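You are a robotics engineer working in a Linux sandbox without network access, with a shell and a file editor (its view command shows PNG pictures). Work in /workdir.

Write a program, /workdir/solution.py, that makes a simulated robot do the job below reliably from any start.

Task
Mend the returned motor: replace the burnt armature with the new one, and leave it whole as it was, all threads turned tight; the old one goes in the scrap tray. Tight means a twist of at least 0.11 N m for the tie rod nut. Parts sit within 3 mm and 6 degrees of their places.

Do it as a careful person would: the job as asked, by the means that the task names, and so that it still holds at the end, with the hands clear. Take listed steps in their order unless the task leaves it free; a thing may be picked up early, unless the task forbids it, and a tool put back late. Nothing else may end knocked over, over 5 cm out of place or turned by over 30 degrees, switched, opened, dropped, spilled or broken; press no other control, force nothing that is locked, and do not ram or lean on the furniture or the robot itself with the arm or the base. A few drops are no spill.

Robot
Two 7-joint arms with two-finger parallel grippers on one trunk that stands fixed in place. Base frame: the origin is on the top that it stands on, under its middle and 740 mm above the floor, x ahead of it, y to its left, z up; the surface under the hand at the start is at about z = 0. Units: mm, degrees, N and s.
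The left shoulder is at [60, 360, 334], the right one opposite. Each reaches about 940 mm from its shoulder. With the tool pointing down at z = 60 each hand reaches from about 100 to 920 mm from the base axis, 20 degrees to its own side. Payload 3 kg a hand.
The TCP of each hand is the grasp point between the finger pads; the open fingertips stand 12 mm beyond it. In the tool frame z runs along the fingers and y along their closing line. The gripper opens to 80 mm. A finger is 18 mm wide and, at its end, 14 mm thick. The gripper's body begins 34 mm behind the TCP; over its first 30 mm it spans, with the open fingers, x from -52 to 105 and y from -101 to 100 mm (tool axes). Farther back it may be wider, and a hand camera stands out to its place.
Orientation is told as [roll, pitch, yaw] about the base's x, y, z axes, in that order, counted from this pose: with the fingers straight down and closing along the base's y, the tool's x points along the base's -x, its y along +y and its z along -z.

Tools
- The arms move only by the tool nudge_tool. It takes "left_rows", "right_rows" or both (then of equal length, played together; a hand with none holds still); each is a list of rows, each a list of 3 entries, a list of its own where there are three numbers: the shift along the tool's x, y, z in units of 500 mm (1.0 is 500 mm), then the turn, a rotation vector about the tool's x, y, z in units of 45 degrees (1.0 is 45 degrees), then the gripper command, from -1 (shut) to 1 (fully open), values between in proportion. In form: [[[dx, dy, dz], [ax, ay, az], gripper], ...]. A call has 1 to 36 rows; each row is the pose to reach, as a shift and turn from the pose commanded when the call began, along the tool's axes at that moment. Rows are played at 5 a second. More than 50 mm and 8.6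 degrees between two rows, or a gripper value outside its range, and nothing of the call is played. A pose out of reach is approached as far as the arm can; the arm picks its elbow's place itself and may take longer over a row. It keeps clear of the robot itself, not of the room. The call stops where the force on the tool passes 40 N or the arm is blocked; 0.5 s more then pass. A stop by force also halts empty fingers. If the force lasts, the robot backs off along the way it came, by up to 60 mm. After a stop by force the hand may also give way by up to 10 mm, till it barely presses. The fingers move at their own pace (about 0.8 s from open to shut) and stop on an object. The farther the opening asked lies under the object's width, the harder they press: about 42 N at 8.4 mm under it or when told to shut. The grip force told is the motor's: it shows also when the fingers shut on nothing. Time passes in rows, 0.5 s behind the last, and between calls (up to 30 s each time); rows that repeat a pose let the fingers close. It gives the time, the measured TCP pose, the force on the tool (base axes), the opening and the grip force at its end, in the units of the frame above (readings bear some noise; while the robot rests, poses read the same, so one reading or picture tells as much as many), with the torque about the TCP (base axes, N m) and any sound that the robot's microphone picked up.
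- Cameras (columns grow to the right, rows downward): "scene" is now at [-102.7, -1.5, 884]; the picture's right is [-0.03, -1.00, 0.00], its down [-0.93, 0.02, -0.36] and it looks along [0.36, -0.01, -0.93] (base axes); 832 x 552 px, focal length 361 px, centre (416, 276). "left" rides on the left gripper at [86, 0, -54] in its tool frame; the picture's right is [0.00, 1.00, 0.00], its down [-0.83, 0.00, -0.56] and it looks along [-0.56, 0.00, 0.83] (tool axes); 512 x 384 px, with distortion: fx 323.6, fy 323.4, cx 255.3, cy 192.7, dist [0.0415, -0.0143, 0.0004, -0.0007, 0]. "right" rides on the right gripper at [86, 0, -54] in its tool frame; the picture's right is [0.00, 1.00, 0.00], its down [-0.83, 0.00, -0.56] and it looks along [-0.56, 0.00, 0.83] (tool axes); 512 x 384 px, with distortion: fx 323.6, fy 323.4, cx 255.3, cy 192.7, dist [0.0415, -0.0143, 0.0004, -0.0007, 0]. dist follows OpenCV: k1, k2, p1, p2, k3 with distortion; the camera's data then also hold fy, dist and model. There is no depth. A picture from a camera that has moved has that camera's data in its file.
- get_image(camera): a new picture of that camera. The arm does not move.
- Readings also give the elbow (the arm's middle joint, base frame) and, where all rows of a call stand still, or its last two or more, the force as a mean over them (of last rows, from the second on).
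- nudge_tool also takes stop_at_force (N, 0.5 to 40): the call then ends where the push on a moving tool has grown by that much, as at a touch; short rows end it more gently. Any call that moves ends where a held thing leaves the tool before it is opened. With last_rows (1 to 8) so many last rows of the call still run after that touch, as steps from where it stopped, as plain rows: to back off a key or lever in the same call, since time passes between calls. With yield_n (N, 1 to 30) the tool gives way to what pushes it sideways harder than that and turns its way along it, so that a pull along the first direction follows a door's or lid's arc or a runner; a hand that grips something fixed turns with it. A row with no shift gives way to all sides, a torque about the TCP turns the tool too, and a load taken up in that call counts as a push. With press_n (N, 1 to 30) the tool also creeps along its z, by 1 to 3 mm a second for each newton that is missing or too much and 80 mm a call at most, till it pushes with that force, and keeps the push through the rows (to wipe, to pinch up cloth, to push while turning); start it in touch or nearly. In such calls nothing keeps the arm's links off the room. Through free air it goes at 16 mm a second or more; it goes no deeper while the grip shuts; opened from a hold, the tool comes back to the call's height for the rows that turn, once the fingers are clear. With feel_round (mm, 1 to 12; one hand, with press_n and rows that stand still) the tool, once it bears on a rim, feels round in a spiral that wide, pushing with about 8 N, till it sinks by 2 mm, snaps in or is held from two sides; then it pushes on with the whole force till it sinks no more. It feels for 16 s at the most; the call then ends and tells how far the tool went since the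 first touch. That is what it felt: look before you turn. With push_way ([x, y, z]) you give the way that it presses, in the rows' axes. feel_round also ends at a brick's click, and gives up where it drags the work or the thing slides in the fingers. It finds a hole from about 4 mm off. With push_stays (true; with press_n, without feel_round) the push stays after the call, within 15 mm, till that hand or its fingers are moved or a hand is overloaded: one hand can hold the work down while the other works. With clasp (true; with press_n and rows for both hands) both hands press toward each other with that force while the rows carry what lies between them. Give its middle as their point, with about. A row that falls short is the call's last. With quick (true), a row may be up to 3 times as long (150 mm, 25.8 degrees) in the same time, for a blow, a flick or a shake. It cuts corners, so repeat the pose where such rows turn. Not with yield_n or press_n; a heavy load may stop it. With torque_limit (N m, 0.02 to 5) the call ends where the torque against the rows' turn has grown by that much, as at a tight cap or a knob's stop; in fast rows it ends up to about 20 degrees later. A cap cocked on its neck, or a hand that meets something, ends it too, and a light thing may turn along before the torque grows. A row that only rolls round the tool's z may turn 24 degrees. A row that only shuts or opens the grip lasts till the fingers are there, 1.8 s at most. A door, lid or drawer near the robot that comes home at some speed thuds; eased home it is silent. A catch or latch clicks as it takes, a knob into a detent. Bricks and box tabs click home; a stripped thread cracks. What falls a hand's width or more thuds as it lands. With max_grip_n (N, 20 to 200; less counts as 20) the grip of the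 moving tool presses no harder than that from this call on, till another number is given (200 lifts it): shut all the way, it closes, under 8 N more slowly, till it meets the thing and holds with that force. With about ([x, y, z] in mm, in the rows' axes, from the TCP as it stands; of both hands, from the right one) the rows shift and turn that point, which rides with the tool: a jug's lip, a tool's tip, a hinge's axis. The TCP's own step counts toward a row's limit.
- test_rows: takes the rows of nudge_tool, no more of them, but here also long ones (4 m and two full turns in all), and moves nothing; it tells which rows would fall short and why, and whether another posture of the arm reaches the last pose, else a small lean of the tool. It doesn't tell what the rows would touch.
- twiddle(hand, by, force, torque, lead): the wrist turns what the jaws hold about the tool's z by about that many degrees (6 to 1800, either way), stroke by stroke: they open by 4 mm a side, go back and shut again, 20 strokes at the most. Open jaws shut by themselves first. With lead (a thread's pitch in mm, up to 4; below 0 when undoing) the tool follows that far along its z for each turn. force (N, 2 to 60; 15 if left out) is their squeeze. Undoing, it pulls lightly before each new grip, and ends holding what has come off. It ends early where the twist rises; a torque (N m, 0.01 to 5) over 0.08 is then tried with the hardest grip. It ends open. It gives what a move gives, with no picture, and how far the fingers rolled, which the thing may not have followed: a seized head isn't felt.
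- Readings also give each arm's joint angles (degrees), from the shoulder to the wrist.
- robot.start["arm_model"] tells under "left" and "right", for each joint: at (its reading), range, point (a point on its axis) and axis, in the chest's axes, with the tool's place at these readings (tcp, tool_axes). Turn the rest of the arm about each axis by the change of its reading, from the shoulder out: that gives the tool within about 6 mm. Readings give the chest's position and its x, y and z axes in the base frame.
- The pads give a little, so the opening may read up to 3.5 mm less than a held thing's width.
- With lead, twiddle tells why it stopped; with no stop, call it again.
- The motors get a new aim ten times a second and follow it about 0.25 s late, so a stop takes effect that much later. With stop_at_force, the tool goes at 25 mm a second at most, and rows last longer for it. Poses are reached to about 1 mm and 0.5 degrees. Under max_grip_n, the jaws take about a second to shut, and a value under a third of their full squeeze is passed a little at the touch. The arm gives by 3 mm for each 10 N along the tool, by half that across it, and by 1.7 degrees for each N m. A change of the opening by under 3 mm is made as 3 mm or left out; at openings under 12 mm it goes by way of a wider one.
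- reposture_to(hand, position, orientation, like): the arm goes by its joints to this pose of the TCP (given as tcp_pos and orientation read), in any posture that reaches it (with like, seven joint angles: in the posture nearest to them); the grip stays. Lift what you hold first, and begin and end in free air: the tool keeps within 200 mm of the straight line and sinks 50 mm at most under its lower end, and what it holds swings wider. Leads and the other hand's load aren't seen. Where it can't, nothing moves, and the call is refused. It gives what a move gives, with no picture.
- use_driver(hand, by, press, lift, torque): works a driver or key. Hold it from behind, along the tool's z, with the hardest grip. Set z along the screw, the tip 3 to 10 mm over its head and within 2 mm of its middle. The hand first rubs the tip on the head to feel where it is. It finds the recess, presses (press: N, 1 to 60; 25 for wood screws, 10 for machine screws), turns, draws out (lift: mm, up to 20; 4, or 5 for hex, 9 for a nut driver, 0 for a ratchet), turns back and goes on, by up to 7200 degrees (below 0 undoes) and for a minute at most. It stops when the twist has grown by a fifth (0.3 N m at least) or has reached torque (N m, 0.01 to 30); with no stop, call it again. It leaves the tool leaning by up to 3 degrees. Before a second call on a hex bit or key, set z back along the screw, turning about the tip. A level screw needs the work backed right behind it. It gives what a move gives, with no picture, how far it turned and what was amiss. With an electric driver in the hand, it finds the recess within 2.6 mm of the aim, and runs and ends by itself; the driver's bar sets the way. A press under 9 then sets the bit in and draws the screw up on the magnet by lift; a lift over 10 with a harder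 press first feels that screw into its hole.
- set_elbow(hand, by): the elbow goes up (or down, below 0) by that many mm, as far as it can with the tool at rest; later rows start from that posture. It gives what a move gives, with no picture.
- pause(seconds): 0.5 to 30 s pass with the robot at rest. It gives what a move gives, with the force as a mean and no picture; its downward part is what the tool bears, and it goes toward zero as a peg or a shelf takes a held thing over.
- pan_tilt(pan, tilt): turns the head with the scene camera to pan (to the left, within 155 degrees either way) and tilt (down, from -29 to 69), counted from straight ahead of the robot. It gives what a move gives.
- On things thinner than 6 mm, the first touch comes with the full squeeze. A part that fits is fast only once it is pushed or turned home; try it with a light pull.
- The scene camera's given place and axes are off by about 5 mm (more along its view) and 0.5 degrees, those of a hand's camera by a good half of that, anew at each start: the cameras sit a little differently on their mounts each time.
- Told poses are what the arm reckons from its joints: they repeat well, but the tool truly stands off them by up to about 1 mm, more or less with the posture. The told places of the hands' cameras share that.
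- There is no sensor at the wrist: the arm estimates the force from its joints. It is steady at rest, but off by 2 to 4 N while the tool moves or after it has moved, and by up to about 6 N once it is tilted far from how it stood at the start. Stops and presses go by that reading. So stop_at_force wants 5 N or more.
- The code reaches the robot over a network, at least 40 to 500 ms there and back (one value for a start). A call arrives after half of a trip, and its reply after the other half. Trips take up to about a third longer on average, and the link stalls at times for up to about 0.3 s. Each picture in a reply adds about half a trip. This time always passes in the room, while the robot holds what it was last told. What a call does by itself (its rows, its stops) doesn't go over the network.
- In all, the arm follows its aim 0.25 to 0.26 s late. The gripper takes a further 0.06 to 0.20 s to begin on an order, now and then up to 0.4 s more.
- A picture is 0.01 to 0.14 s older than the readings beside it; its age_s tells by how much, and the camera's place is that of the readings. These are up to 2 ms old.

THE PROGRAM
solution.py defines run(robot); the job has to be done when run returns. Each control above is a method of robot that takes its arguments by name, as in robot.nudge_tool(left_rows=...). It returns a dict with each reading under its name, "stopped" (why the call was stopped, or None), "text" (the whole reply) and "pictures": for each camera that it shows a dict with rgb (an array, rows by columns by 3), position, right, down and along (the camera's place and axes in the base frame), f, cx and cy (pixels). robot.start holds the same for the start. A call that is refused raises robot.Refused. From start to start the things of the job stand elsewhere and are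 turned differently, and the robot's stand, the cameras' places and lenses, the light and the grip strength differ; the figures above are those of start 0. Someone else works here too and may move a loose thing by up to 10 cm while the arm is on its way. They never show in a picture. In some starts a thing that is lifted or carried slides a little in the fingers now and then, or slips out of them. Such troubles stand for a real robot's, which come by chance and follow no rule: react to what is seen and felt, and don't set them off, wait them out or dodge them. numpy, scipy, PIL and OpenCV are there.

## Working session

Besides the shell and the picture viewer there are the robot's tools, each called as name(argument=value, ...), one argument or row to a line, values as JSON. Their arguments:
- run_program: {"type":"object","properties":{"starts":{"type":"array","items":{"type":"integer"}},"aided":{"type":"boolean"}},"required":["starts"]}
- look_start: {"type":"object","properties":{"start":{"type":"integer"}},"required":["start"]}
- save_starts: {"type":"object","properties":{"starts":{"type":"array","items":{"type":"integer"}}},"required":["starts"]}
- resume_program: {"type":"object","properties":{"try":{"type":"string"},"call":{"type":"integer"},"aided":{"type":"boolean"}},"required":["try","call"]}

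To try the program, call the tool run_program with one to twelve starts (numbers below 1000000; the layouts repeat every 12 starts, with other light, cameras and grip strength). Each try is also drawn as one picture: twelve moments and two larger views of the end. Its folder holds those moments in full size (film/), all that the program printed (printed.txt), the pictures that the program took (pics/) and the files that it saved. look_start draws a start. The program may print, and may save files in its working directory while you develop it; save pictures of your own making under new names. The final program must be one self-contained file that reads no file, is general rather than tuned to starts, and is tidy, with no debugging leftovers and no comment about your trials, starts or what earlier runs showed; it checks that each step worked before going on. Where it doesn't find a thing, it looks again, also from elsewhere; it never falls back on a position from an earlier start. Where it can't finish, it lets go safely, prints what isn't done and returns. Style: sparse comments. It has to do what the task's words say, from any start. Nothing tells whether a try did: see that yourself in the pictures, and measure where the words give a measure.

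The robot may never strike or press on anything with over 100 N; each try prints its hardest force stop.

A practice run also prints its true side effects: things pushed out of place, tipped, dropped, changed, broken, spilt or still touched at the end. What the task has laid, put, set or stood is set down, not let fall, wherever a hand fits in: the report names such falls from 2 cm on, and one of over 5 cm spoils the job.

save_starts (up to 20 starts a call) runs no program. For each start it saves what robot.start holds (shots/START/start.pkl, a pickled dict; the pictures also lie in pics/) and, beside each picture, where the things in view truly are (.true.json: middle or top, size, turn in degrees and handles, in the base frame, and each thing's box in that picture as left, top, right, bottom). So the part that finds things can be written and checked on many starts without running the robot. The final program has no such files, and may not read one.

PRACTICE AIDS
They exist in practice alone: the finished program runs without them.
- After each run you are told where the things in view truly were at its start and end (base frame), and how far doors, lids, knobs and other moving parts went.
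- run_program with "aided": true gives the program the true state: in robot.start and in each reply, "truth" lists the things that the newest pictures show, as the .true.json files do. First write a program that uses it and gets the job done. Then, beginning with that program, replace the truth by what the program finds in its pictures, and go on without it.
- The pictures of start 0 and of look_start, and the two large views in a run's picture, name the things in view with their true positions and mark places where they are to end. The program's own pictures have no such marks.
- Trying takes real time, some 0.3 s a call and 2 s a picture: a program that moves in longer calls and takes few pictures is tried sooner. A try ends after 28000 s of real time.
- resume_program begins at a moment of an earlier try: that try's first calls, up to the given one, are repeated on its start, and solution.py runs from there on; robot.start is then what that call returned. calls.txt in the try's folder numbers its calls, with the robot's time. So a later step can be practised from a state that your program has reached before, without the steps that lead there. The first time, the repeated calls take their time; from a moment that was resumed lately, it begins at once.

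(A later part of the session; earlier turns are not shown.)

```bash
cd /workdir && cat src/4_job.py
```

```text
# hang: from the TCP down to the foot of the held part; feeler: the opening at which the fingertips bear on its top.
# entry, on, seat: heights of its foot in the motor where it meets its guide, is surely on it, and is home.
Part = namedtuple('Part', 'shape width height hang feeler entry on seat')
PARTS = {'armature': Part(ARMATURE, 5, 100.7, 97.7, 0, 48, 27, 14),
         'ring': Part(RING, 44, 12, 14, 30, 122, 88, 76),
         'spacer': Part(SPACER, 12, 8, 14.5, 8, 115, 104, 94),
         'bearing': Part(BEARING, 19, 7, 13.5, 8, 115, 113.5, 102),
         'shield': Part(SHIELD, 45, 27, 22, 24, 115, 95, 88),
         **dict.fromkeys(['first nut', 'second nut'], Part(NUT, 14.5, 14, 15, 0, 122, 120.6, 115))}
OLD = 'old armature'
ARMATURES = 'armature', OLD
SHAPES = {OLD: BURNT, 'tray': TRAY, **{name: part.shape for name, part in PARTS.items()}}
NUTS = {'first nut': -ROD, 'second nut': ROD}
LYING = {'ring': LYING_RING, 'spacer': LYING_SPACER, 'bearing': LYING_BEARING, 'shield': LYING_SHIELD,
         **dict.fromkeys(NUTS, LYING_NUT)}
FLANGES = 'ring', 'shield'
DISCS = *FLANGES, 'bearing'  # these look quite different on edge
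PITCH, THREAD, STROKE = 0.7, 4.5, 262.0
TIGHT = 0.18
FINGERTIP, TRAY_FLOOR = 12.1, 4.0
GROOVE = 5.5  # with this hang the bearing's edge catches in the pads' groove, which holds a hard pull

# Heights on an armature that stands in the motor.
TIP, CORE, SHAFT_TOP = 14.0, 59.0, 114.7
FINGER_TOP = 72.5  # of the right hand, when it holds the core

# The right hand holds an armature upright with the middle of its core at HANDOVER.
HANDOVER = np.array([320.0, 100.0, 350.0])
UPRIGHT = frame(-90, 115)
WAY_IN = [np.array([400.0, -80.0, 380.0]), HANDOVER - 30 * UPRIGHT[:, 2] - [0, 60, 0], HANDOVER - 30 * UPRIGHT[:, 2]]
SIDE = Grasp(CORE_RADIUS * UP - 2 * frame(180, 25)[:, 2], 30, 46, 180, 25)

# Where a part is tried when it doesn't go on, in the tool frame; it can slide in the fingers only along x.
HOPS = [np.zeros(3)] + [0.9 * along(angle) for angle in (0, 180, 60, 240, 120, 300)]
HOPS += [sign * offset * along(0) for offset in (2, 3.5, 5, 6.5, 8) for sign in (1, -1)]


def at_handover(height):
    """The place at the handover of what stands at this height in the motor."""
    return HANDOVER + (height - CORE) * UP


def usual_grasp(name):
    part = PARTS[name]
    return Grasp(part.hang * UP, part.width, part.width + 16)


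def find_leaflet(scene, place, reach):
    def backed(places):
        """The leaflet fills the picture behind its front edge, unlike things that happen to stand in a row."""
        offsets = product((80, 120, 160), range(-120, 121, 40), [0])
        return np.mean([scene.sample('solid', places + offset) for offset in offsets], 0) > 0.88

    rough = scene.match(LEAFLET, place, np.arange(-30, 31, 3.0), reach, 4, 8, backed)
    return scene.refine(LEAFLET, rough.place, rough.yaw, 20)


class Job:
    def __init__(self, robot):
        self.rig, self.bench = Rig(robot), Bench()
        self.left, self.right, self.things = self.rig.left, self.rig.right, self.bench.things
        self.loose, self.reserved = {'armature'}, {}
        self.askew = {}  # loose things that are 'lying', 'upturned' or in an 'unclear' position
        self.looked_for, self.doubted, self.seats = set(), [], {}
        self.fell_at, self.scene_shift, self.early_touch = HANDOVER, np.zeros(3), 0.0

    # Sharing the bench

    def is_sideways(self):
        return self.right.aim_axes[2, 2] > -0.7

    def is_at_handover(self, arm):
        return apart(arm.aim, HANDOVER) < 12 and arm.aim[2] > HANDOVER[2] - 10

    def swing_right(self, angle):
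        arm = self.right
        angle -= direction(arm.aim - arm.base) - direction(arm.gate - arm.base)
        if abs(angle) > 3:
            arm.swing(angle)

    def withdraw(self):
        """Takes the right hand back from the handover to its gate."""
        arm = self.right
        if self.is_sideways() and arm.aim[1] > arm.gate[1] + 5:
            for place in WAY_IN[::-1] + [arm.gate]:
                if place[1] < arm.aim[1] - 1:
                    arm.move(place, UPRIGHT, 8 if place is WAY_IN[-1] else 15)

    def present(self):
        """Brings the right hand in sideways to the handover, under the left one."""
        left, right = self.left, self.right
        if self.is_at_handover(right):
            return
        self.withdraw()
        if not self.is_sideways():
            if not right.is_resting():
                self.bench.travel(right, right.gate, frame(-90))
            right.reposture(right.gate, -90)
            right.move(right.gate, UPRIGHT)
        if not left.load:
            self.bench.travel(left, at_handover(180), frame(180 if right.load == 'armature' else -90))
        self.swing_right(0)
        for place in WAY_IN:
            right.move(place, UPRIGHT, 10 if place is WAY_IN[-1] else 15)
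        if right.feel(HANDOVER - 2 * UPRIGHT[:, 2]):
            raise Mishap('the right hand met something at the handover')

    def engage(self, arm):
        """Gets the other hand out of this one's way."""
        left, right = self.left, self.right
        if self.is_sideways():
            if right.load and self.is_at_handover(left):
                left.rise(at_handover(180)[2], 8)
            self.withdraw()
            if right.load and arm is left:
                self.swing_right(-70)
                return arm
            if arm is right:
                self.bench.retire(left)
            self.swing_right(0)
            right.move(right.gate, frame(-90))
        self.stand_back(right if arm is left else left)
        return arm

    def stand_back(self, arm):
        """Rests an arm; if that clears the view, it sees whether the leaflet has been moved."""
        if not arm.is_resting():
            self.bench.retire(arm)
            if self.left.is_resting() and self.right.is_resting() and 'leaflet' in self.things:
                leaflet = find_leaflet(self.overview(0), self.things['leaflet'].place, 110)
                if leaflet.score > 0.38:
                    self.things['leaflet'] = leaflet

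    def hand_for(self, name, place):
        left, right = (arm.ease(level(place, 15), -arm.twist(place, 0), DOWN_AXES) for arm in (self.left, self.right))
        enough = 12 if name in ARMATURES else -16
        return self.engage(self.left if left > min(right, enough) or self.right.load else self.right)

    # Looking

    def overview(self, pan):
        self.rig.call('pan_tilt', pan=pan, tilt=62)
        return View(self.rig.call('get_image', camera='scene')['pictures']['scene'], self.scene_shift)

    def survey(self):
        self.things.clear()
        self.scene_shift = np.zeros(3)
        for arm in (self.right, self.left):
            arm.move([min(arm.aim[0], 470), arm.aim[1], max(arm.aim[2], 320)], step=25)
            self.bench.retire(arm)
        middle, needed = np.array([250.0, 0.0, 0.0]), {'motor', 'tray', 'armature', 'leaflet'}
        for pan in (0, 20, -20):
            scene = self.overview(pan)
            sights = {'motor': scene.search(MOTOR, middle, 300), 'tray': scene.search(TRAY, middle, 420),
                      'armature': scene.search(ARMATURE, middle, 420),
                      'leaflet': find_leaflet(scene, middle + [120, -100, 0], 280),
                      'left bin': scene.match(BIN, middle + [290, 480, 0], [0.0], 220, 4, 8),
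                      'right bin': scene.match(BIN, middle - [-290, 580, 0], [0.0], 220, 4, 8)}
            self.things.update({name: fit for name, fit in sights.items()
                                if fit.score > 0.27 and name not in self.things})
            if needed <= set(self.things):
                break
        if 'motor' not in self.things:
            raise Mishap('the motor is not in sight')

        rough = self.things['motor']
        self.bench.travel(self.left, level(rough.place, 300), frame(-90))
        view = self.left.look()
        stand = view.search(STAND, rough.place, 300)
        motor = self.calibrate(view.search(MOTOR, rough.place, 40))
        self.scene_shift = motor.place - rough.place
        for name, fit in self.things.items():
            self.things[name] = fit._replace(place=fit.place + self.scene_shift)
        self.things['motor'] = motor._replace(yaw=wrap(motor.yaw + 90, 180) - 90)
        if stand.score > 0.5:
            self.things['stand'] = stand
        for name in sorted({'tray', 'armature'} - set(self.things)):
            self.find(name, self.sightings(name, middle))

    def views(self, arm, place, top):
        """Two pictures with the hand half a turn apart, so that errors of the camera's mount cancel.

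        Where the hand has no room to turn, there is only one.
        """
        z, middle, count = self.bench.spin_height(place, top + 56), -arm.twist(place, 0), 0
        if z is not None:
            pitch = max(0.0, 27 - np.degrees(np.arctan2(86, z + 54 - top)))
            for twist in (90, -90) if arm.wrist > 0 else (-90, 90):
                if self.bench.try_travel(arm, level(place, z), frame(middle + twist, pitch)):
                    count += 1
                    yield arm.look()
        if not count:
            yield self.bench.look_at(arm, level(place, top), 170)

    def calibrate(self, motor):
        """Finds how the left camera truly sits on its hand, from the motor's known size and height."""
        arm = self.left
        arm.camera_shift = np.zeros(3)
        views = [(view.picture, arm.axes) for view in self.views(arm, motor.place, 129)]
        lifts = np.arange(-10.5, 11, 1.5)
        scores = sum(np.array([view.refine(MOTOR, motor.place + lift * UP, motor.yaw, 14).score for lift in lifts])
                     for view in (View(picture, rows=CLEAR_ROWS) for picture, _ in views))
        arm.camera_shift[2] = np.interp(summit(scores), np.arange(len(lifts)), lifts)
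        for _ in range(2):
            fits = [View(picture, axes @ arm.camera_shift, CLEAR_ROWS).locate(MOTOR, motor, 14)
                    for picture, axes in views]
            motor = mean_fit(fits, MOTOR)
            arm.camera_shift += views[0][1].T @ (motor.place - fits[0].place)
        if motor.score < 0.4 or len(views) < 2:
            raise Mishap('the motor is not where it seemed to be')
        return motor

    def measure(self, arm, shape, guess, reach=8.0):
        """The exact place of a thing near a guess, if it is there and both views agree on it."""
        fits = []
        for view in self.views(arm, guess.place, guess.place[2] + height_of(shape)):
            fits.append(view.locate(shape, fits[0] if fits else guess, reach))
            if fits[-1].score < shape.least:
                return None
        return mean_fit(fits, shape) if apart(fits[0].place, fits[-1].place) < (6 if arm is self.left else 14) else None

    def isolate(self, view, name):
        """Hides what could be mistaken for a thing; some things can be told from the tray that they lie in."""
        others = {'motor', 'stand', 'leaflet', *BINS, *self.loose} - {name}
        others |= {'tray'} if name in (*NUTS, 'bearing') else set()
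        view.colours['solid'] *= 1 - view.colours['red']
        return self.bench.blot(view, others & set(self.things), 0 if name in ('bearing', OLD) else 6)

    def view_of(self, place, again=False):
        far_right = place[1] < (-300 if place[0] > 300 else -450)
        arm = self.engage(self.right if far_right and not self.right.load else self.left)
        return self.bench.look_at(arm, place, 330, arm.yaw if again else None), place, 200

    def view_tray(self, arm):
        """Measures the tray anew, and gives the view."""
        view = self.bench.look_at(self.engage(arm), self.things['tray'].place, 330)
        tray = view.search(TRAY, self.things['tray'].place, 140)
        if tray.score > SEEN:
            self.things['tray'] = tray
        return view

    def hunt(self, last, everywhere):
        """Views from two sides of a thing's last place, then of the whole bench: (view, middle, reach)."""
        yield self.view_of(last)
        yield self.view_of(last, True)
        if everywhere:
            middle = self.things['motor'].place[1]
            self.stand_back(self.engage(self.left))
            for y in (middle - 290, middle + 290):
                yield self.overview(y / 15), np.array([230.0, y, 0.0]), 370
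            places = [np.array([x, middle + y, 0.0]) for x in (130, 350) for y in range(-540, 541, 216)]
            for place in sorted(places, key=partial(apart, last)):
                if min(apart(place, arm.base) for arm in (self.left, self.right)) > 140:
                    yield self.view_of(place)

    def seek(self, view, name, middle, reach):
        shapes = [SHAPES[name], LYING[name]] if name in DISCS else [SHAPES[name]]
        fit = max((view.search(shape, middle, reach, self.bench.vacant) for shape in shapes), key=lambda fit: fit.score)
        return fit._replace(place=level(fit.place, TRAY_FLOOR if self.bench.in_tray(fit.place) else 0))

    def sightings(self, name, last, everywhere=True):
        for view, middle, reach in self.hunt(level(last, 0), everywhere):
            self.isolate(view, name)
            for _ in range(2):
                fit = self.seek(view, name, middle, reach)
                if fit.score < SEEN:
                    break
                yield fit
                view.blot(post(12, 0, 14) + fit.place)

    def look_over(self, arm, name, guess):
        """Looks straight down on a thing that may lie anyhow, and notes how it does."""
        shape, fit = SHAPES[name], guess
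        for _ in range(3):
            middle = fit.place
            view = self.bench.look_at(arm, level(middle, 10), 210 if name in FLANGES + ARMATURES else 150)
            fit = self.seek(self.isolate(view, name), name, middle, 110)
            if fit.score < SEEN or apart(fit.place, middle) < 30:
                break
        if fit.score < 0.8 * shape.least:
            return None, None
        self.askew[name] = 'unclear'
        if name not in LYING:
            return fit, None
        lying, upright = view.trace(LYING[name], fit.place), view.search(shape, fit.place, 25) if name in DISCS else fit
        slim = view.refine(LYING[name], lying.place, lying.yaw).score > 1.35 * upright.score
        if slim if name in DISCS else view.discord(shape, upright) > 2:
            self.askew[name] = 'lying'
        return upright, lying

    def examine(self, arm, name, guess):
        shape = SHAPES[name]
        fit = None if name in self.askew else self.measure(arm, shape, guess, 14)
        if fit:
            return fit
        rough, lying = self.look_over(arm, name, guess)
        if rough and self.askew[name] == 'unclear':
            fit = self.measure(arm, shape, rough, 14)
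            if fit:
                del self.askew[name]
            if fit and name in NUTS:
                view = arm.look()
                upright, upturned = view.discord(NUT, fit), view.discord(UPTURNED_NUT, fit)
< truncated lines 306-559 >
...ue_limit': 0.3} if angle > 0 else {}))
            arm.jaws(24)
            if met:
                break
            arm.roll(-angle / count)

    def unscrew(self, name, foot):
        arm = self.left
        self.turn_nut(name, foot, max(self.seats.setdefault(name, foot) + THREAD, foot + 0.1))
        if not any('come off' in arm.twiddle(by=-720, lead=-PITCH, force=40, torque=0.4)[0] for _ in range(4)):
            raise Mishap(f'the {name} does not come off')

    def take_off(self, name):
        """Takes a part off the motor and sets it down on the bench."""
        arm, part = self.left, PARTS[name]
        if name in self.loose:
            return
        foot, yaw = self.probe(name), self.things['motor'].yaw
        if name in NUTS:
            self.unscrew(name, foot)
            foot = arm.place[2] - part.hang
        else:
            self.grip_at(level(self.site(name), foot + part.hang), yaw, part.width + 14).close_on(part.width)
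        arm.hold(name, Fit(1, level(arm.place, foot), yaw), usual_grasp(name))
        arm.rise(134 + part.hang, 4)
        self.park(arm)

    def hand_over_old(self):
        """The bearing sits tight on the shaft, so armature, spacer and ring come out with it."""
        left, right, part, motor = self.left, self.right, PARTS['bearing'], self.things['motor']
        if OLD in self.loose:
            return
        if not left.load:
            foot = self.probe('bearing')
            self.grip_at(level(motor.place, foot + GROOVE), motor.yaw, part.width + 14).close_on(part.width)
            left.hold(OLD, motor._replace(place=level(motor.place, foot - part.seat + TIP)))
        if not self.is_at_handover(left):
            left.rise(170, 4)
            left.rise(237, 10)
            self.bench.travel(left, at_handover(part.seat + GROOVE), frame(-90))
        elif self.is_at_handover(right):
            # The ring hangs just above the right fingers, which may have caught it.
            left.move(level(left.aim, min(left.aim[2] + 2.5, at_handover(part.seat + GROOVE + 7.5)[2])), free=False)
        right.jaws(52)
        self.present()
        right.close_on(30)
        right.hold(OLD, Fit(1, at_handover(TIP), 0), SIDE)
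        left.hold('bearing', Fit(1, at_handover(part.seat), -90), usual_grasp('bearing'))

    def strip(self, name, foot):
        """Draws a part off the old armature, which the right hand holds."""
        arm, part = self.left, PARTS[name]
        if name in self.loose:
            return
        if OLD in self.loose:
            self.take_by_core(OLD)
        if self.right.load != OLD:
            raise Mishap('the right hand has lost the old armature')
        if not arm.load:
            self.present()
            foot = max(foot + self.probe_held(-90) + 1, FINGER_TOP)
            self.grip_at(at_handover(foot + (GROOVE if name == 'bearing' else part.hang)), -90, 1.8 * part.width + 4)
            self.rig.missing[name] = self.rig.missing.get(name, self.fell_at)
            arm.close_on(part.width, over=32 if name == 'ring' else 2.5)
            del self.rig.missing[name]
            arm.hold(name, Fit(1, at_handover(foot), -90), usual_grasp(name))
        if name == 'bearing':
            arm.move(arm.aim + 35.5 * UP, step=1, free=False)
        elif arm.feel(at_handover(SHAFT_TOP + part.hang + 12)):
            arm.release(1.8 * part.width + 4)
            raise Mishap(f'the {name} sticks on the shaft')
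        self.park(arm)

    def is_scrapped(self, arm):
        view = self.view_tray(arm)
        floor = level(self.things['tray'].place, TRAY_FLOOR)
        return view.search(SCRAP, floor, 70, partial(self.bench.in_tray, margin=9)).score > SCRAP.least

    def lay_in_tray(self, arm):
        self.view_tray(arm)
        tray, arm.hang = self.things['tray'], 40
        held = SIDE._replace(site=19 * UP, pitch=14) if arm.grasp.pitch >= SIDE.pitch else arm.grasp
        lay = [held._replace(site=turn(half + skew) @ held.site + [x, 0, TRAY_FLOOR], yaw=held.yaw + half + skew,
                             cost=(abs(skew) + abs(x)) / 10)
               for half in (0, 180) for skew in range(-40, 41, 20) for x in (-18, 0, 18)]
        grasp = self.bench.best_grasp(arm, lay, 'tray')
        place, axes = grasp.pose(tray.place, tray.yaw)
        self.bench.travel(arm, place + 130 * UP, axes)
        self.confirm(arm, 'tray', 20)
        self.set_down(arm, tray, grasp)

    def scrap_old(self):
        arm = self.right if self.right.load else self.left
        if OLD in self.loose:
            if self.is_scrapped(arm):
                return
            arm = self.pick_armature(self.find(OLD), OLD)
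        if arm.load != OLD:
            raise Mishap('the old armature is lost')
        try:
            self.lay_in_tray(arm)
        except Cramped:
            self.park(arm)
            raise
        if not self.is_scrapped(arm):
            raise Mishap('the old armature is not seen in the tray')

    def hand_over_new(self):
        """The left hand takes the shaft crosswise to the right one's jaws, which leaves it straight both ways."""
        left, right, part = self.left, self.right, PARTS['armature']
        self.take_by_core('armature')
        self.present()
        foot = TIP + self.probe_held(180)
        self.grip_at(at_handover(foot + part.hang), 180, 29).close_on(part.width)
        left.hold('armature', Fit(1, level(left.place, at_handover(foot)[2]), 0))
        right.release(52)

    def lower_onto(self, name):
        """Lowers the held part onto its guide; where it lands on an edge, it tries again close by."""
        arm, part, site = self.engage(self.left), PARTS[name], self.site(name)
        yaw = self.things['motor'].yaw + (wrap(arm.skew, 180) if part.shape.period == 180 else 0)
        axes = frame(STROKE / 2 - arm.twist(site, 0) if name in NUTS else yaw)
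        self.bench.travel(arm, level(site, 140 + arm.hang), axes)
        if name == 'bearing':
            # It sinks by only 2 mm before it binds, so its face is first felt against the shaft's end.
            arm.move(level(site, SHAFT_TOP + 10 + arm.hang) + 6 * axes[:, 1], step=8)
            if arm.feel(arm.aim - 16 * UP, 6, 1):
                arm.hang = arm.foot[2] = arm.place[2] - SHAFT_TOP
            arm.move(arm.aim + 8 * UP, step=4, free=False)
        elif arm.feel(level(site, part.entry + 3 + arm.hang)):
            arm.hang = arm.foot[2] = arm.place[2] - part.entry
        for hop in HOPS[:None if name == 'armature' else 9]:
            arm.settle(level(site, part.entry + 2) + axes @ hop, axes, arm.foot)
            arm.feel(level(arm.aim, part.seat + arm.hang - 4), 6, 1.5)
            if arm.place[2] - arm.hang < part.on:
                return
            arm.move(level(arm.aim, part.entry + 4 + arm.hang), step=4, free=False)
        self.askew[name] = 'unclear'
        raise Mishap(f'the {name} does not go on')

    def fit(self, name):
        arm, part = self.left, PARTS[name]
        if name in self.loose:
            self.measure_site(name)
            if name == 'armature':
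                self.hand_over_new()
            else:
                self.fetch(name)
        if arm.load:
            self.lower_onto(name)
            if name == 'bearing':
                arm.feel(level(arm.aim, part.seat + arm.hang - 2), 20, 1)
            if name in NUTS:
                arm.roll(STROKE, PITCH, press_n=5)
                arm.resync()
            arm.release(part.width + 14)
            arm.rise(160, 10)
        foot = self.probe(name, 30 if name == 'bearing' else 7)
        if name in NUTS:
            foot = self.run_down(name, foot)
        if foot > self.seats.get(name, part.seat) + 1.8:
            if name not in ('armature', 'bearing'):
                self.take_off(name)
                self.askew[name] = 'unclear'
            raise Mishap(f'the {name} does not go home')

    def run_down(self, name, foot):
        """Stops just short of the end shield, which one tight nut alone would tilt."""
        for _ in range(6):
            if foot < self.seats[name] + 0.65 or foot > PARTS[name].on:
                break
            self.turn_nut(name, foot, self.seats[name] + 0.4)
            self.left.rise(160, 10)
            foot = self.probe(name)
        return foot

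    def tighten(self):
        """Tightens the nuts in turn, a little at a time, until neither gives any more."""
        arm, firm = self.engage(self.left), 0
        for count, name in enumerate(list(NUTS) * 8):
            self.reach_nut(name, self.seats[name], 100)
            stopped, rolled = arm.twiddle(by=130, lead=PITCH, force=40, torque=TIGHT if count < 10 else 0.8 * TIGHT)
            arm.rise(160, 10)
            if 'twist' in stopped or 'too hard' in stopped:
                firm = firm + 1 if rolled < 40 else 1
            else:
                firm = 0
            if firm == 2:
                return
        raise Mishap('the nuts do not get tight')

    def finish(self):
        fit = self.measure(self.engage(self.left), MOTOR, self.things['motor'])
        self.bench.retire(self.left)
        if not fit:
            raise Mishap('the motor does not look whole')

    # Troubles

    def free_hands(self):
        """Lifts the hands out of whatever they were at, and sets down what they can."""
        for arm in (self.left, self.right):
            if not arm.load:
                if self.is_at_handover(arm):
                    arm.jaws(max(arm.gap + 6, 58))
                elif arm.grip == -1 and arm.gap > 1:
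                    arm.jaws(arm.gap + 6)
                if not (arm is self.right and self.is_sideways()):
                    self.bench.edge_out(arm)
                    arm.rise(at_handover(180)[2] if self.is_at_handover(arm) else 170, 8)
        for arm in (self.left, self.right):
            if arm.load in PARTS and arm.grasp:
                self.bench.edge_out(arm)
                arm.rise(134 + arm.hang, 5)
                self.park(arm)

    def clear_shield(self, name):
        """Moves a nut that has fallen onto the end shield to the bench."""
        arm, motor, part = self.engage(self.left), self.things['motor'], PARTS[name]
        view = self.bench.look_at(arm, level(motor.place, part.entry), 150)
        for other in set(NUTS) - self.loose - {name}:
            view.blot(post(9, part.seat, 135) + self.site(other))
        fit = view.search(NUT, level(motor.place, part.seat), 26)
        if fit.score > NUT.least and apart(fit.place, motor.place) < ROD and apart(fit.place, self.site(name)) > 6:
            self.grip_at(fit.place + part.hang * UP, motor.yaw, part.width + 16).close_on(part.width, 7, 6)
            arm.hold(name, fit, usual_grasp(name))
            arm.rise(134 + part.hang, 4)
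            self.park(arm)

    def clear_ring(self, name):
        """Gropes on either side of the shaft for a small part that has fallen onto the brush ring."""
        arm, motor, part = self.engage(self.left), self.things['motor'], PARTS[name]
        for side in (-19.5, 19.5):
            place = level(motor.place + side * along(motor.yaw), PARTS['shield'].seat)
            arm.jaws(48)
            self.bench.travel(arm, level(place, 160), frame(motor.yaw))
            arm.feel(place + (FINGERTIP + 2) * UP)
            arm.jaws(4.5)
            if arm.reading('finger_force') > 5:
                arm.jaws(0)
                arm.hold(name, Fit(1, arm.place - part.hang * UP, 0), usual_grasp(name))
                arm.rise(146 + part.hang, 4)
                return self.park(arm)
            arm.jaws(20)
            arm.rise(160, 10)

    def regain(self, name, last):
        """Seeks a thing that has gone astray: the first time only close by, and with no faint likeness."""
        first, distance = name not in self.looked_for, apart(last, self.things['motor'].place)
        self.looked_for.add(name)
        self.askew[name] = 'unclear'
        self.things.pop(name, None)
        if first:
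            if name == OLD and distance < 15:
                raise Unseen('it may have fallen back into the motor')
            if name in NUTS and distance < 90:
                self.clear_shield(name)
            if name in ('spacer', 'bearing') and distance < 90 and 'armature' not in self.loose:
                self.clear_ring(name)
            if name not in self.loose and apart(last, self.things['tray'].place) < 300:
                self.view_tray(self.left)
        self.find(name, None if name in self.loose else self.sightings(name, last, not first), not first)
        self.loose.add(name)
        self.fell_at = self.things[name].place

    def recover(self):
        """What is not found may have fallen back into its place, which the next go at the step feels for."""
        self.free_hands()
        for name, last in list(self.rig.missing.items()):
            try:
                if name in SHAPES and name not in self.loose:
                    self.regain(name, last)
            except Unseen:
                continue
            self.looked_for.discard(name)
            del self.rig.missing[name]

    def attempt(self, what, step):
        self.rig.missing, self.looked_for = {}, set()
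        for count in range(10):
            try:
                if count:
                    self.recover()
                step()
                return True
            except Mishap as mishap:
                print(f'Trouble in "{what}": {mishap}')
        return False

    def let_go(self, arm):
        if self.engage(arm).load:
            grasp = arm.grasp or Grasp(arm.hang * UP, 30, 46)
            self.set_down(arm, self.spot_for(OLD, [(arm, grasp)]), grasp)
        self.bench.retire(arm)

    def give_up(self):
        for step in [self.free_hands, partial(self.let_go, self.left), partial(self.let_go, self.right)] * 2:
            try:
                step()
            except Mishap as mishap:
                print(f'Trouble in letting go: {mishap}')

    def steps(self):
        return [('find the things', self.survey), ('lay the new armature ready', self.plan_bench),
                *[(f'take off the {name}', partial(self.take_off, name)) for name in (*NUTS, 'shield')],
                ('take out the old armature', self.hand_over_old),
                *[(f'take off the {name}', partial(self.strip, name, foot))
                  for name, foot in (('bearing', 102), ('spacer', 94), ('ring', 73.5))],
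                ('scrap the old armature', self.scrap_old),
                *[(f'fit the {name}', partial(self.fit, name)) for name in PARTS],
                ('tighten the nuts', self.tighten), ('check the motor', self.finish)]


def run(robot):
    job = Job(robot)
    steps = job.steps()
    for count, (what, step) in enumerate(steps):
        if not job.attempt(what, step):
            job.give_up()
            print('Not done:', ', '.join(what for what, _ in steps[count:]))
            return
    print('The motor is mended and the burnt armature is in the scrap tray.')
```

```bash
cd /workdir && sed -n 304,562p src/4_job.py
```

```text
                view = arm.look()
                upright, upturned = view.discord(NUT, fit), view.discord(UPTURNED_NUT, fit)
                if min(upright, upturned) > 2.5:
                    self.askew[name] = 'lying'
                elif upturned < upright + 0.3:
                    self.askew[name] = 'upturned' if upturned < upright - 0.3 else 'unclear'
            if name == 'shield':
                view = arm.look()
                if view.locate(UPTURNED_SHIELD, rough, 14).score > view.locate(SHIELD, rough, 14).score:
                    self.askew[name] = 'upturned'
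        return lying if self.askew.get(name) == 'lying' else fit or rough

    def find(self, name, guesses=None, faint=True):
        """Measures where a loose thing lies and tells which hand is over it; a faint likeness is the last resort."""
        known, likenesses = self.things.get(name), []
        for guess in guesses or chain([known], self.sightings(name, known.place)):
            arm = self.hand_for(name, guess.place)
            fit = self.examine(arm, name, guess)
            if fit and (fit.score > SHAPES[name].least or known and apart(fit.place, known.place) < 20):
                self.things[name] = fit
                return arm
            if fit:
                likenesses.append(fit)
        if not (faint and likenesses):
            raise Unseen(f'the {name} is not in sight')
        self.things[name] = max(likenesses, key=lambda fit: fit.score)
        return self.find(name, [self.things[name]], False)

    def confirm(self, arm, name, slack=8):
        """A last look before the hand goes down, unless a doubt of this place has already proved wrong."""
        fit = self.things[name]
        check = arm.look().refine(SHAPES[name], fit.place, fit.yaw, 1.5 * slack)
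        if check.score < SEEN or apart(check.place, fit.place) > slack:
            if all(apart(fit.place, place) > 0.7 * slack for place in self.doubted):
                self.doubted.append(fit.place)
                raise Mishap(f'the {name} seems to have moved')

    # Handling things on the bench

    def take(self, arm, name, grasp, slack=2.5):
        place, axes = grasp.pose(*self.things[name][1:])
        self.bench.failed.append((place, axes))
        arm.jaws(grasp.opening)
        self.bench.travel(arm, self.bench.above(place, axes, grasp.opening, [name]), axes)
        if name not in self.askew:
            self.confirm(arm, name)
        if arm.feel(place):
            arm.move(arm.aim + 2 * UP, free=False)
            if arm.aim[2] > place[2] + (10 if name in self.askew else 5):
                self.askew[name] = 'unclear'
                raise Mishap(f'the hand met something beside the {name}')
        skew = wrap(grasp.yaw, 90) * (name in ARMATURES)
        arm.close_on(grasp.width, min(slack + 1, 0.7 * grasp.width), slack + 0.5 * abs(skew))
        self.bench.failed.pop()
        arm.hold(name, self.things.pop(name), grasp._replace(yaw=grasp.yaw - skew))
        self.loose.remove(name)
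        arm.rise(place[2] + 40, 8)

    def pick(self, arm, name, grasps):
        """Takes a thing in whichever of these ways there is room for, with the other hand if need be."""
        other = self.right if arm is self.left else self.left
        try:
            grasp = self.bench.best_grasp(arm, grasps, name)
        except Cramped:
            if other.load:
                raise
            arm = self.engage(other)
            self.bench.enter(arm)
            grasp = self.bench.best_grasp(arm, grasps, name)
        self.take(arm, name, grasp, 6)
        return arm

    def set_down(self, arm, spot, grasp):
        name, (place, axes) = arm.load, grasp.pose(spot.place, spot.yaw)
        self.bench.travel(arm, place + 35 * UP, axes)
        arm.feel(level(place, max(place[2] - 2, 1 - (hand_points(arm.gap) @ axes[2]).min())))
        early, before = arm.place[2] - place[2], self.early_touch
        self.early_touch = early
        # The same early touch at two places comes from a thing that has shifted in the fingers.
        if early > 5 + 0.55 * grasp.width + 0.3 * abs(grasp.site[0]) and abs(early - before) > 4:
            self.things[f'obstacle {len(self.things)}'] = spot
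            raise Mishap(f'something lies in the way of the {name}')
        self.things[name] = spot
        self.reserved.pop(name, None)
        self.loose.add(name)
        arm.release(max(arm.gap + 16, grasp.opening))
        arm.rise(place[2] + max(early, 0) + 45, 10)

    def spot_for(self, name, uses):
        """A free place at which each (arm, grasp) of uses can handle the thing; the first puts it there."""
        arm, grasp = uses[0]
        self.bench.enter(arm)
        keep_clear = None
        if name != 'armature' and 'armature' in self.things:
            place, axes = SIDE.pose(*self.things['armature'][1:])
            keep_clear = place + hand_points(SIDE.opening) @ axes.T
        tried = []
        for spot in Bench({**self.reserved, **self.things}).free_spots(name, uses, keep_clear):
            if all(apart(spot.place, other.place) + abs(wrap(spot.yaw - other.yaw)) / 4 > 40 for other in tried):
                if self.bench.reaches(arm, *grasp.pose(spot.place, spot.yaw)):
                    return spot
                tried.append(spot)
                if len(tried) == 30:
                    self.bench.straighten(arm)
        raise Mishap(f'there is no room for the {name}')

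    def park(self, arm, next_use=None):
        """Sets the held thing down where it can be taken again."""
        name, grasp = arm.load, arm.grasp
        if name in ARMATURES:
            next_use = self.right, SIDE
        uses = [(self.engage(arm), grasp._replace(cost=0)), next_use or (self.left, usual_grasp(name))]
        self.set_down(arm, self.spot_for(name, uses), grasp)

    def turn_over(self, name):
        """The left hand holds the shield out by its cup, and the right one takes it by its flange."""
        left, right, part, way = self.left, self.right, PARTS[name], UPRIGHT[:, 2]
        self.bench.travel(left, HANDOVER + 70 * way, frame(0))
        left.move(left.aim, frame(0, 0, -65))
        right.jaws(part.width + 18)
        self.present()
        if left.feel(right.aim + (left.hang + part.hang - part.height) * way):
            raise Mishap(f'the {name} met the right hand')
        right.close_on(part.width, 7, 6)
        right.hold(name, Fit(1, right.place - part.hang * UP, 0), usual_grasp(name))
        left.release(part.width + 14)
        left.move(HANDOVER + 120 * way, step=8)
        left.move(left.aim + 60 * UP, frame(0))
        self.park(right)

    def stand_up(self, arm, name, grasps, tipped):
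        if not tipped:
            arm = self.engage(self.left)
        self.take(arm, name, self.bench.best_grasp(arm, grasps, name), 6)
        if tipped:
            arm.grasp = tipped
            self.park(arm, (arm, grasps[0]))
        else:
            self.turn_over(name)

    def fetch(self, name):
        """Takes a part off the bench with the left hand, after standing it up or moving it if need be."""
        for _ in range(9):
            arm, next_use = self.find(name), None
            posture = self.askew.get(name)
            if posture in ('lying', 'upturned'):
                grasps, tipped = righting_grasps(name, posture)
                try:
                    self.stand_up(arm, name, grasps, tipped)
                    continue
                except Cramped:
                    next_use = self.left, grasps[0]
            arm = self.pick(self.engage(arm), name, round_grasps(name, posture))
            if arm is self.left and not posture and arm.grasp.cost == 0 and abs(arm.gap - PARTS[name].width) < 3:
                return
            self.park(arm, next_use)
        raise Mishap(f'the {name} does not stay upright')

    def pick_armature(self, arm, name):
        """The ring on the old armature leaves only its core and its long end free."""
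        grasps = armature_grasps()
        if name == OLD and 'ring' not in self.loose:
            grasps = [grasp for grasp in grasps if grasp.site[0] <= 0 and abs(wrap(grasp.yaw, 180)) <= 10]
        return self.pick(arm, name, grasps)

    def is_ready(self, name):
        fit = self.things[name]
        return name not in self.askew and self.bench.merit(self.right, SIDE, fit.place, fit.yaw, [name]) >= 6

    def lay_ready(self, name):
        """Sees to it that the right hand can take an armature by its core."""
        if name not in self.loose:
            raise Unseen(f'the {name} is lost')
        arm = self.find(name)
        if not self.is_ready(name):
            self.park(self.pick_armature(arm, name))
            self.askew.pop(name, None)
            self.find(name)

    def take_by_core(self, name):
        self.lay_ready(name)
        self.take(self.engage(self.right), name, SIDE)

    def plan_bench(self):
        if 'armature' not in self.loose or not self.is_ready('armature'):
            self.lay_ready('armature')
        for name in FLANGES:
            self.reserved[name] = self.spot_for(name, [(self.engage(self.left), usual_grasp(name))])

    # Work at the motor

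    def site(self, name):
        motor = self.things['motor']
        return motor.place + NUTS.get(name, 0) * along(motor.yaw)

    def measure_site(self, name):
        """The housing sits loose in its nest, so it is measured anew by its tie rods."""
        motor = self.things['motor']
        if name in NUTS:
            tip = self.measure(self.engage(self.left), ROD_TIP, Fit(0, self.site(name), 0))
            fit = tip and motor._replace(place=motor.place + tip.place - self.site(name))
        else:
            fit = self.measure(self.engage(self.left), RODS, motor)
        if not fit:
            raise Mishap('the tie rods are not in sight')
        self.things['motor'] = fit

    def touch(self, place, yaw, opening, lowest, force=7.0):
        """Lowers the left fingertips from a place, tells the height at which they stopped, and comes back."""
        arm = self.left
        self.bench.travel(arm, place, frame(yaw))
        arm.jaws(opening)
        arm.feel(level(place, lowest + FINGERTIP), force, 1.5)
        height = arm.place[2] - FINGERTIP
        arm.rise(max(place[2], arm.aim[2] + 10), 10)
        return height

    def probe(self, name, force=7.0):
        """Presses on a part in the motor and tells the height of its foot."""
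        part, site = PARTS[name], self.site(name)
        self.engage(self.left)
        foot = self.touch(level(site, 175 if name == 'shield' else 160), self.things['motor'].yaw, part.feeler,
                          part.seat + part.height - 3 - 0.4 * force, force) - part.height
        if foot < (self.seats[name] - 0.8 if name in self.seats else part.seat - 3):
            self.rig.missing = self.rig.missing or {name: site}
            raise Mishap(f'the {name} is not on the motor')
        return foot

    def probe_held(self, yaw):
        """How far the armature at the handover has slid up in the right hand."""
        top = at_handover(SHAFT_TOP)
        return self.touch(at_handover(160), yaw, 0, top[2] - 14, 6) - top[2]

    def grip_at(self, place, yaw, opening):
        arm = self.left
        arm.jaws(opening)
        self.bench.travel(arm, place + 35 * UP, frame(yaw))
        if arm.feel(place):
            raise Mishap('the fingers met something on their way down')
        return arm

    def reach_nut(self, name, foot, twist):
        arm, site = self.left, self.site(name)
        arm.jaws(24)
        self.bench.travel(arm, level(site, 160), frame(twist - arm.twist(site, 0)))
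        if arm.feel(level(site, foot + PARTS[name].hang)):
            raise Mishap(f'the fingers did not pass the {name}')

    def turn_nut(self, name, foot, goal):
        """Runs a nut along its thread from one height to another, stroke by stroke."""
        arm, angle = self.left, (foot - goal) / PITCH * 360
        count = int(abs(angle) / STROKE) + 1
        self.reach_nut(name, foot, angle / count / 2)
        for _ in range(count):
            arm.close_on(PARTS[name].width)
            met = arm.roll(angle / count, PITCH, **({'torque_limit': 0.3} if angle > 0 else {}))
            arm.jaws(24)
            if met:
                break
```

```bash
cd /workdir && cat src/2_arm.py
```

```text
class Mishap(Exception):
    """A step went wrong; another go at it may succeed."""


class Refusal(Mishap):
    """The robot would not play a call."""


class Shortfall(Mishap):
    """A hand did not get to its aim."""


class Cramped(Mishap):
    """A hand has no room for a grasp."""


class Unseen(Mishap):
    """A thing was not found."""


# A hand camera's place on its tool, and the way through the middle of the clear part of its picture.
CAMERA, SIGHT = np.array([86.0, 0.0, -54.0]), np.array([-0.42, 0.0, 0.91])


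def hand_points(opening):
    """Points on the fingers, body and camera of a hand, in the tool frame."""
    fingers = [[x, side * (opening / 2 + share * width), z]
               for z, width in ((12, 14), (0, 14), (-12, 24), (-24, 38)) for x in (-9, 9)
               for side in (-1, 1) for share in (0, 0.5, 1)]
    body = [[x, y, z] for x in np.linspace(-50, 50, 6) for y in np.linspace(-101, 101, 11) for z in (-35, -100)
            if z == -35 or abs(x) == 50 or abs(y) == 101]
    camera = [[x, y, z] for x in (78, 105) for y in (-25, 0, 25) for z in (-40, -80)]
    return np.vstack([fingers, body, camera, post(60, -240, -160)[::6]])


class Arm:
    """Moves one hand to poses in the base frame, keeping track of the pose last commanded."""

    def __init__(self, rig, name, side):
        self.rig, self.name, self.side = rig, name, side
        self.base = np.array([60.0, 360.0 * side, 0.0])
        self.rest, self.gate = np.array([10.0, 920.0 * side, 400.0]), np.array([400.0, 460.0 * side, 380.0])
        self.hub = np.array([270.0, -60.0, 330.0]) if side > 0 else self.gate
        self.grip = 1.0
        self.load, self.grasp, self.foot, self.skew, self.hang, self.held_gap = None, None, None, 0.0, 0.0, 0.0
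        self.camera_shift = np.zeros(3)
        self.resync()

    def reading(self, key):
        return np.array(self.rig.readings[f'{self.name}_{key}'], float)

    @property
    def place(self):
        return self.reading('tcp_pos')

    @property
    def axes(self):
        return Rotation.from_euler('xyz', self.reading('orientation'), degrees=True).as_matrix() @ DOWN_AXES

    @property
    def yaw(self):
        return yaw_of(self.axes)

    @property
    def gap(self):
        return float(self.reading('finger_gap'))

    @property
    def wrist(self):
        """The last joint's angle off the middle of its range."""
        return self.side * (self.reading('joint angles')[6] + 45)

    def twist(self, place, yaw):
        """About what the wrist reads at this place and yaw, for a hand that points down."""
        out = np.asarray(place) - self.base
        return wrap(yaw - np.degrees(np.arctan2(out[..., 1], out[..., 0])) + 45 * self.side)

    def ease(self, places, yaw, axes):
        """How far a pose keeps from the limits of the arm's comfortable range."""
        wrist = places - 210 * axes[:, 2] - self.base
        reach = np.hypot(wrist[..., 0], wrist[..., 1])
        stretch = np.hypot(reach, wrist[..., 2] - 334)
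        return np.minimum.reduce([reach - 290, 785 - stretch, 135 - abs(self.twist(places, yaw))])

    def can_follow(self, poses):
        reply = self.rig.call('test_rows', **self.rows(poses[::-(len(poses) // 36 + 1)][::-1]))
        return f'{self.name} hand would fall short' not in reply

    def resync(self, mm=0.4, degrees=0.2):
        self.aim, self.aim_axes = self.place, self.axes
        self.doubt = np.diag([mm ** 2] * 3 + [np.radians(degrees) ** 2] * 3)

    def track(self, place, axes, free):
        """Filters the commanded pose, which is never told, from the readings after free moves."""
        carry = np.eye(6)
        carry[:3, 3:] = np.cross(place - self.aim, np.eye(3))
        self.doubt = carry @ self.doubt @ carry.T + np.diag([1e-3] * 3 + [1e-8] * 3)
        far = np.linalg.norm(place - self.aim) > 8 or np.trace(axes.T @ self.aim_axes) < 2.99
        self.aim, self.aim_axes = place, axes
        if free and far:
            miss = np.r_[self.place - place, Rotation.from_matrix(self.axes @ axes.T).as_rotvec()]
            if np.linalg.norm(miss[:3]) > 5 or np.linalg.norm(miss[3:]) > 0.04:
                self.resync()
                raise Shortfall(f'the {self.name} hand fell short of its aim')
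            gain = self.doubt @ np.linalg.inv(self.doubt + np.diag([0.3] * 3 + [np.radians(0.3) ** 2] * 3))
            change = gain @ miss
            self.doubt -= gain @ self.doubt
            self.aim, self.aim_axes = place + change[:3], Rotation.from_rotvec(change[3:]).as_matrix() @ axes

    def path(self, place, axes, step, start=None, arc=False, turning=(0, 1)):
        """Poses along a line, or an arc round the arm's base; the hand turns the way that its wrist allows."""
        origin, origin_axes = start or (self.aim, self.aim_axes)
        first, last = (Rotation.from_matrix(a @ DOWN_AXES).as_euler('ZXY', degrees=True) for a in (origin_axes, axes))
        change = wrap(last - first)
        swing = wrap(direction(place - self.base) - direction(origin - self.base))
        if abs(change[0]) > 10:
            twist = self.wrist + wrap(self.twist(origin, first[0]) - self.wrist)
            change[0] = self.twist(place, last[0]) - twist + swing
        swing *= arc
        way = turn(-swing) @ (place - self.base) + self.base - origin
        length = np.hypot(np.linalg.norm(way), np.radians(swing) * max(apart(p, self.base) for p in (origin, place)))
        count = int(max(length / step, abs(change).sum() / 8 / np.ptp(turning))) + 1
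        limit = [max(430, origin[0], place[0]), np.inf, np.inf]
        return [(np.minimum(self.base + turn(share * swing) @ (origin + share * way - self.base), limit),
                 frame(*(first + ramp(share, *turning) * change)[[0, 2, 1]]))
                for share in np.arange(1, count + 1) / count]

    def rows(self, poses):
        back, rows, spin = self.aim_axes.T, [], np.zeros(3)
        for place, axes in poses:
            last, spin = spin, Rotation.from_matrix(back @ axes).as_rotvec(degrees=True)
            if np.linalg.norm(spin - last) > 180:
                spin *= 1 - 360 / np.linalg.norm(spin)
            rows.append([(back @ (place - self.aim) / 500).tolist(), (spin / 45).tolist(), self.grip])
        return {f'{self.name}_rows': rows}

    def heed(self, stopped, asked_for=False):
        if stopped and (not asked_for or 'left the tool' in stopped):
            raise (Shortfall if 'arm near' in stopped else Mishap)(f'the {self.name} hand was stopped: {stopped}')
        return stopped

    def play(self, poses, free=True, **options):
        """Tells whether a touch that was asked for ended the move."""
        for i in range(0, len(poses), 36):
            batch = poses[i:i + 36]
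            reply = self.rig.call('nudge_tool', **self.rows(batch), **options)
            if self.heed(reply['stopped'], bool(options)):
                return True
            if 'out of reach' in reply['text']:
                self.resync()
            self.track(*batch[-1], free)
        return False

    def move(self, place, axes=None, step=35.0, free=True):
        self.play(self.path(np.array(place, float), self.aim_axes if axes is None else axes, step), free)

    def rise(self, z, step=20.0):
        """A wrist that has flipped over stops the hand on the way up; then the arm goes on by its joints."""
        try:
            if z > self.aim[2]:
                self.move(level(self.aim, z), step=step)
        except Shortfall:
            if abs(self.reading('joint angles')[4]) < 120:
                raise
            self.go_by_joints(level(self.aim, max(z, 300)))

    def roll(self, angle, pitch=0.0, step=22.0, **options):
        """Turns the hand clockwise about its own axis, advancing as on a thread of this pitch."""
        angles = np.linspace(0, angle, int(abs(angle) / step) + 2)[1:]
        return self.play([(self.aim + self.aim_axes[:, 2] * pitch * a / 360, self.aim_axes @ turn(a)) for a in angles],
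                         False, **options)

    def swing(self, angle):
        """Turns the arm as a whole about its base."""
        self.play([(self.base + turn(a) @ (self.aim - self.base), turn(a) @ self.aim_axes)
                   for a in np.linspace(0, angle, 25)[1:]])

    def is_resting(self):
        return apart(self.aim, self.rest) < 50

    def wandered(self):
        """The arm picks its elbow's place itself, and drifts into twisted postures."""
        return abs(self.reading('joint angles')[[2, 4]]).max() > 40

    def reposture(self, place, yaw=None):
        """Out of a twisted posture the wrist swings wide, so the arm first turns away from the wall."""
        if self.wandered() and apart(self.aim, self.gate) < 50:
            self.swing(55 * self.side)
            self.go_by_joints(self.aim)
        self.go_by_joints(place, yaw)

    def go_by_joints(self, place, yaw=None):
        """Goes to a pose in free air, ending with the elbow above the line to the hand."""
        yaw = -self.twist(place, 0) if yaw is None else yaw
        like = [-self.side * direction(place - self.base), 0, 0, 120, 0, 60, self.side * self.twist(place, yaw) - 45]
        shares = [1.0]
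        for _ in range(8):
            angles, share = self.reading('joint angles'), shares.pop()
            posture = angles + share * (like - angles)
            try:
                reply = self.rig.call('reposture_to', hand=self.name, position=place.tolist(),
                                      orientation=[0, 0, float(wrap(yaw))], like=posture.tolist())
            except Refusal:
                shares += [share, share / 2]
                continue
            self.resync()
            self.heed(reply['stopped'])
            if not shares:
                return
        if apart(self.aim, place) > 10:
            raise Mishap(f'the {self.name} arm finds no way to its station')

    def feel(self, place, force=7.0, step=2.0):
        """Creeps toward a place and tells whether something stopped the hand."""
        return self.play(self.path(np.array(place, float), self.aim_axes, step), False, stop_at_force=force)

    def settle(self, place, axes, point):
        """Brings a point of the tool to a place, coming down anew until the joints' stiction is made up for."""
        aim = place - axes @ point
        for _ in range(5):
            self.play(self.path(aim + 6 * UP, axes, 10) + self.path(aim, axes, 2, (aim + 6 * UP, axes)), False)
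            miss = level(place - self.place - self.axes @ point, 0)
            if np.linalg.norm(miss) < 0.25:
                break
            aim = aim + 0.8 * miss

    def jaws(self, opening):
        self.grip = float(np.clip(opening / 40 - 1, -1, 1))
        for _ in range(2):
            if not self.rig.call('nudge_tool', **self.rows([(self.aim, self.aim_axes)]))['stopped']:
                return
        raise Mishap(f'the {self.name} fingers met something')

    def close_on(self, width, under=3.5, over=2.5):
        self.jaws(0)
        if not width - under < self.gap < width + over:
            raise Mishap(f'the {self.name} hand closed to {self.gap:.0f} mm on a thing of {width:.0f} mm')

    def hold(self, name, fit, grasp=None):
        """Notes where the foot of the gripped thing lies in the tool frame; the jaws have centred it."""
        self.load, self.grasp, self.skew = name, grasp, self.yaw - fit.yaw
        self.held_gap = min(self.gap, grasp.width) if grasp else self.gap
        self.foot = self.axes.T @ (fit.place - self.place) * [1, 0, 1]
        self.hang = self.place[2] - fit.place[2]

    def release(self, opening):
        self.load, self.hang = None, 0.0
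        self.jaws(opening)

    def twiddle(self, **arguments):
        reply = self.rig.call('twiddle', hand=self.name, **arguments)
        self.grip = -1.0 if self.reading('finger_force') > 5 else min(self.gap / 40 - 1, 1.0)
        return reply['stopped'] or '', abs(reply.get('fingers rolled', 0))

    def look(self):
        picture = self.rig.call('get_image', camera=self.name)['pictures'][self.name]
        return View(picture, self.axes @ self.camera_shift, CLEAR_ROWS)


class Rig:
    def __init__(self, robot):
        self.robot, self.readings = robot, dict(robot.start)
        self.left, self.right = Arm(self, 'left', 1), Arm(self, 'right', -1)
        self.missing = {}  # what has gone astray, and where it was last

    def call(self, control, **arguments):
        before = [self.left.place, self.right.place]
        try:
            reply = getattr(self.robot, control)(**arguments)
        except self.robot.Refused as refusal:
            raise Refusal(f'{control} was refused: {refusal}') from None
        self.readings.update(reply)
        if reply.get('stopped') or control == 'twiddle':
            self.left.resync()
            self.right.resync()
        for arm, place in zip((self.left, self.right), before):
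            if arm.load and arm.gap < 0.6 * arm.held_gap:
                name, arm.load, arm.hang = arm.load, None, 0.0
                self.missing[name] = level(arm.place if reply.get('stopped') else place, 0)
                arm.resync()
                raise Mishap(f'the {name} slipped out of the {arm.name} hand')
        return reply
```

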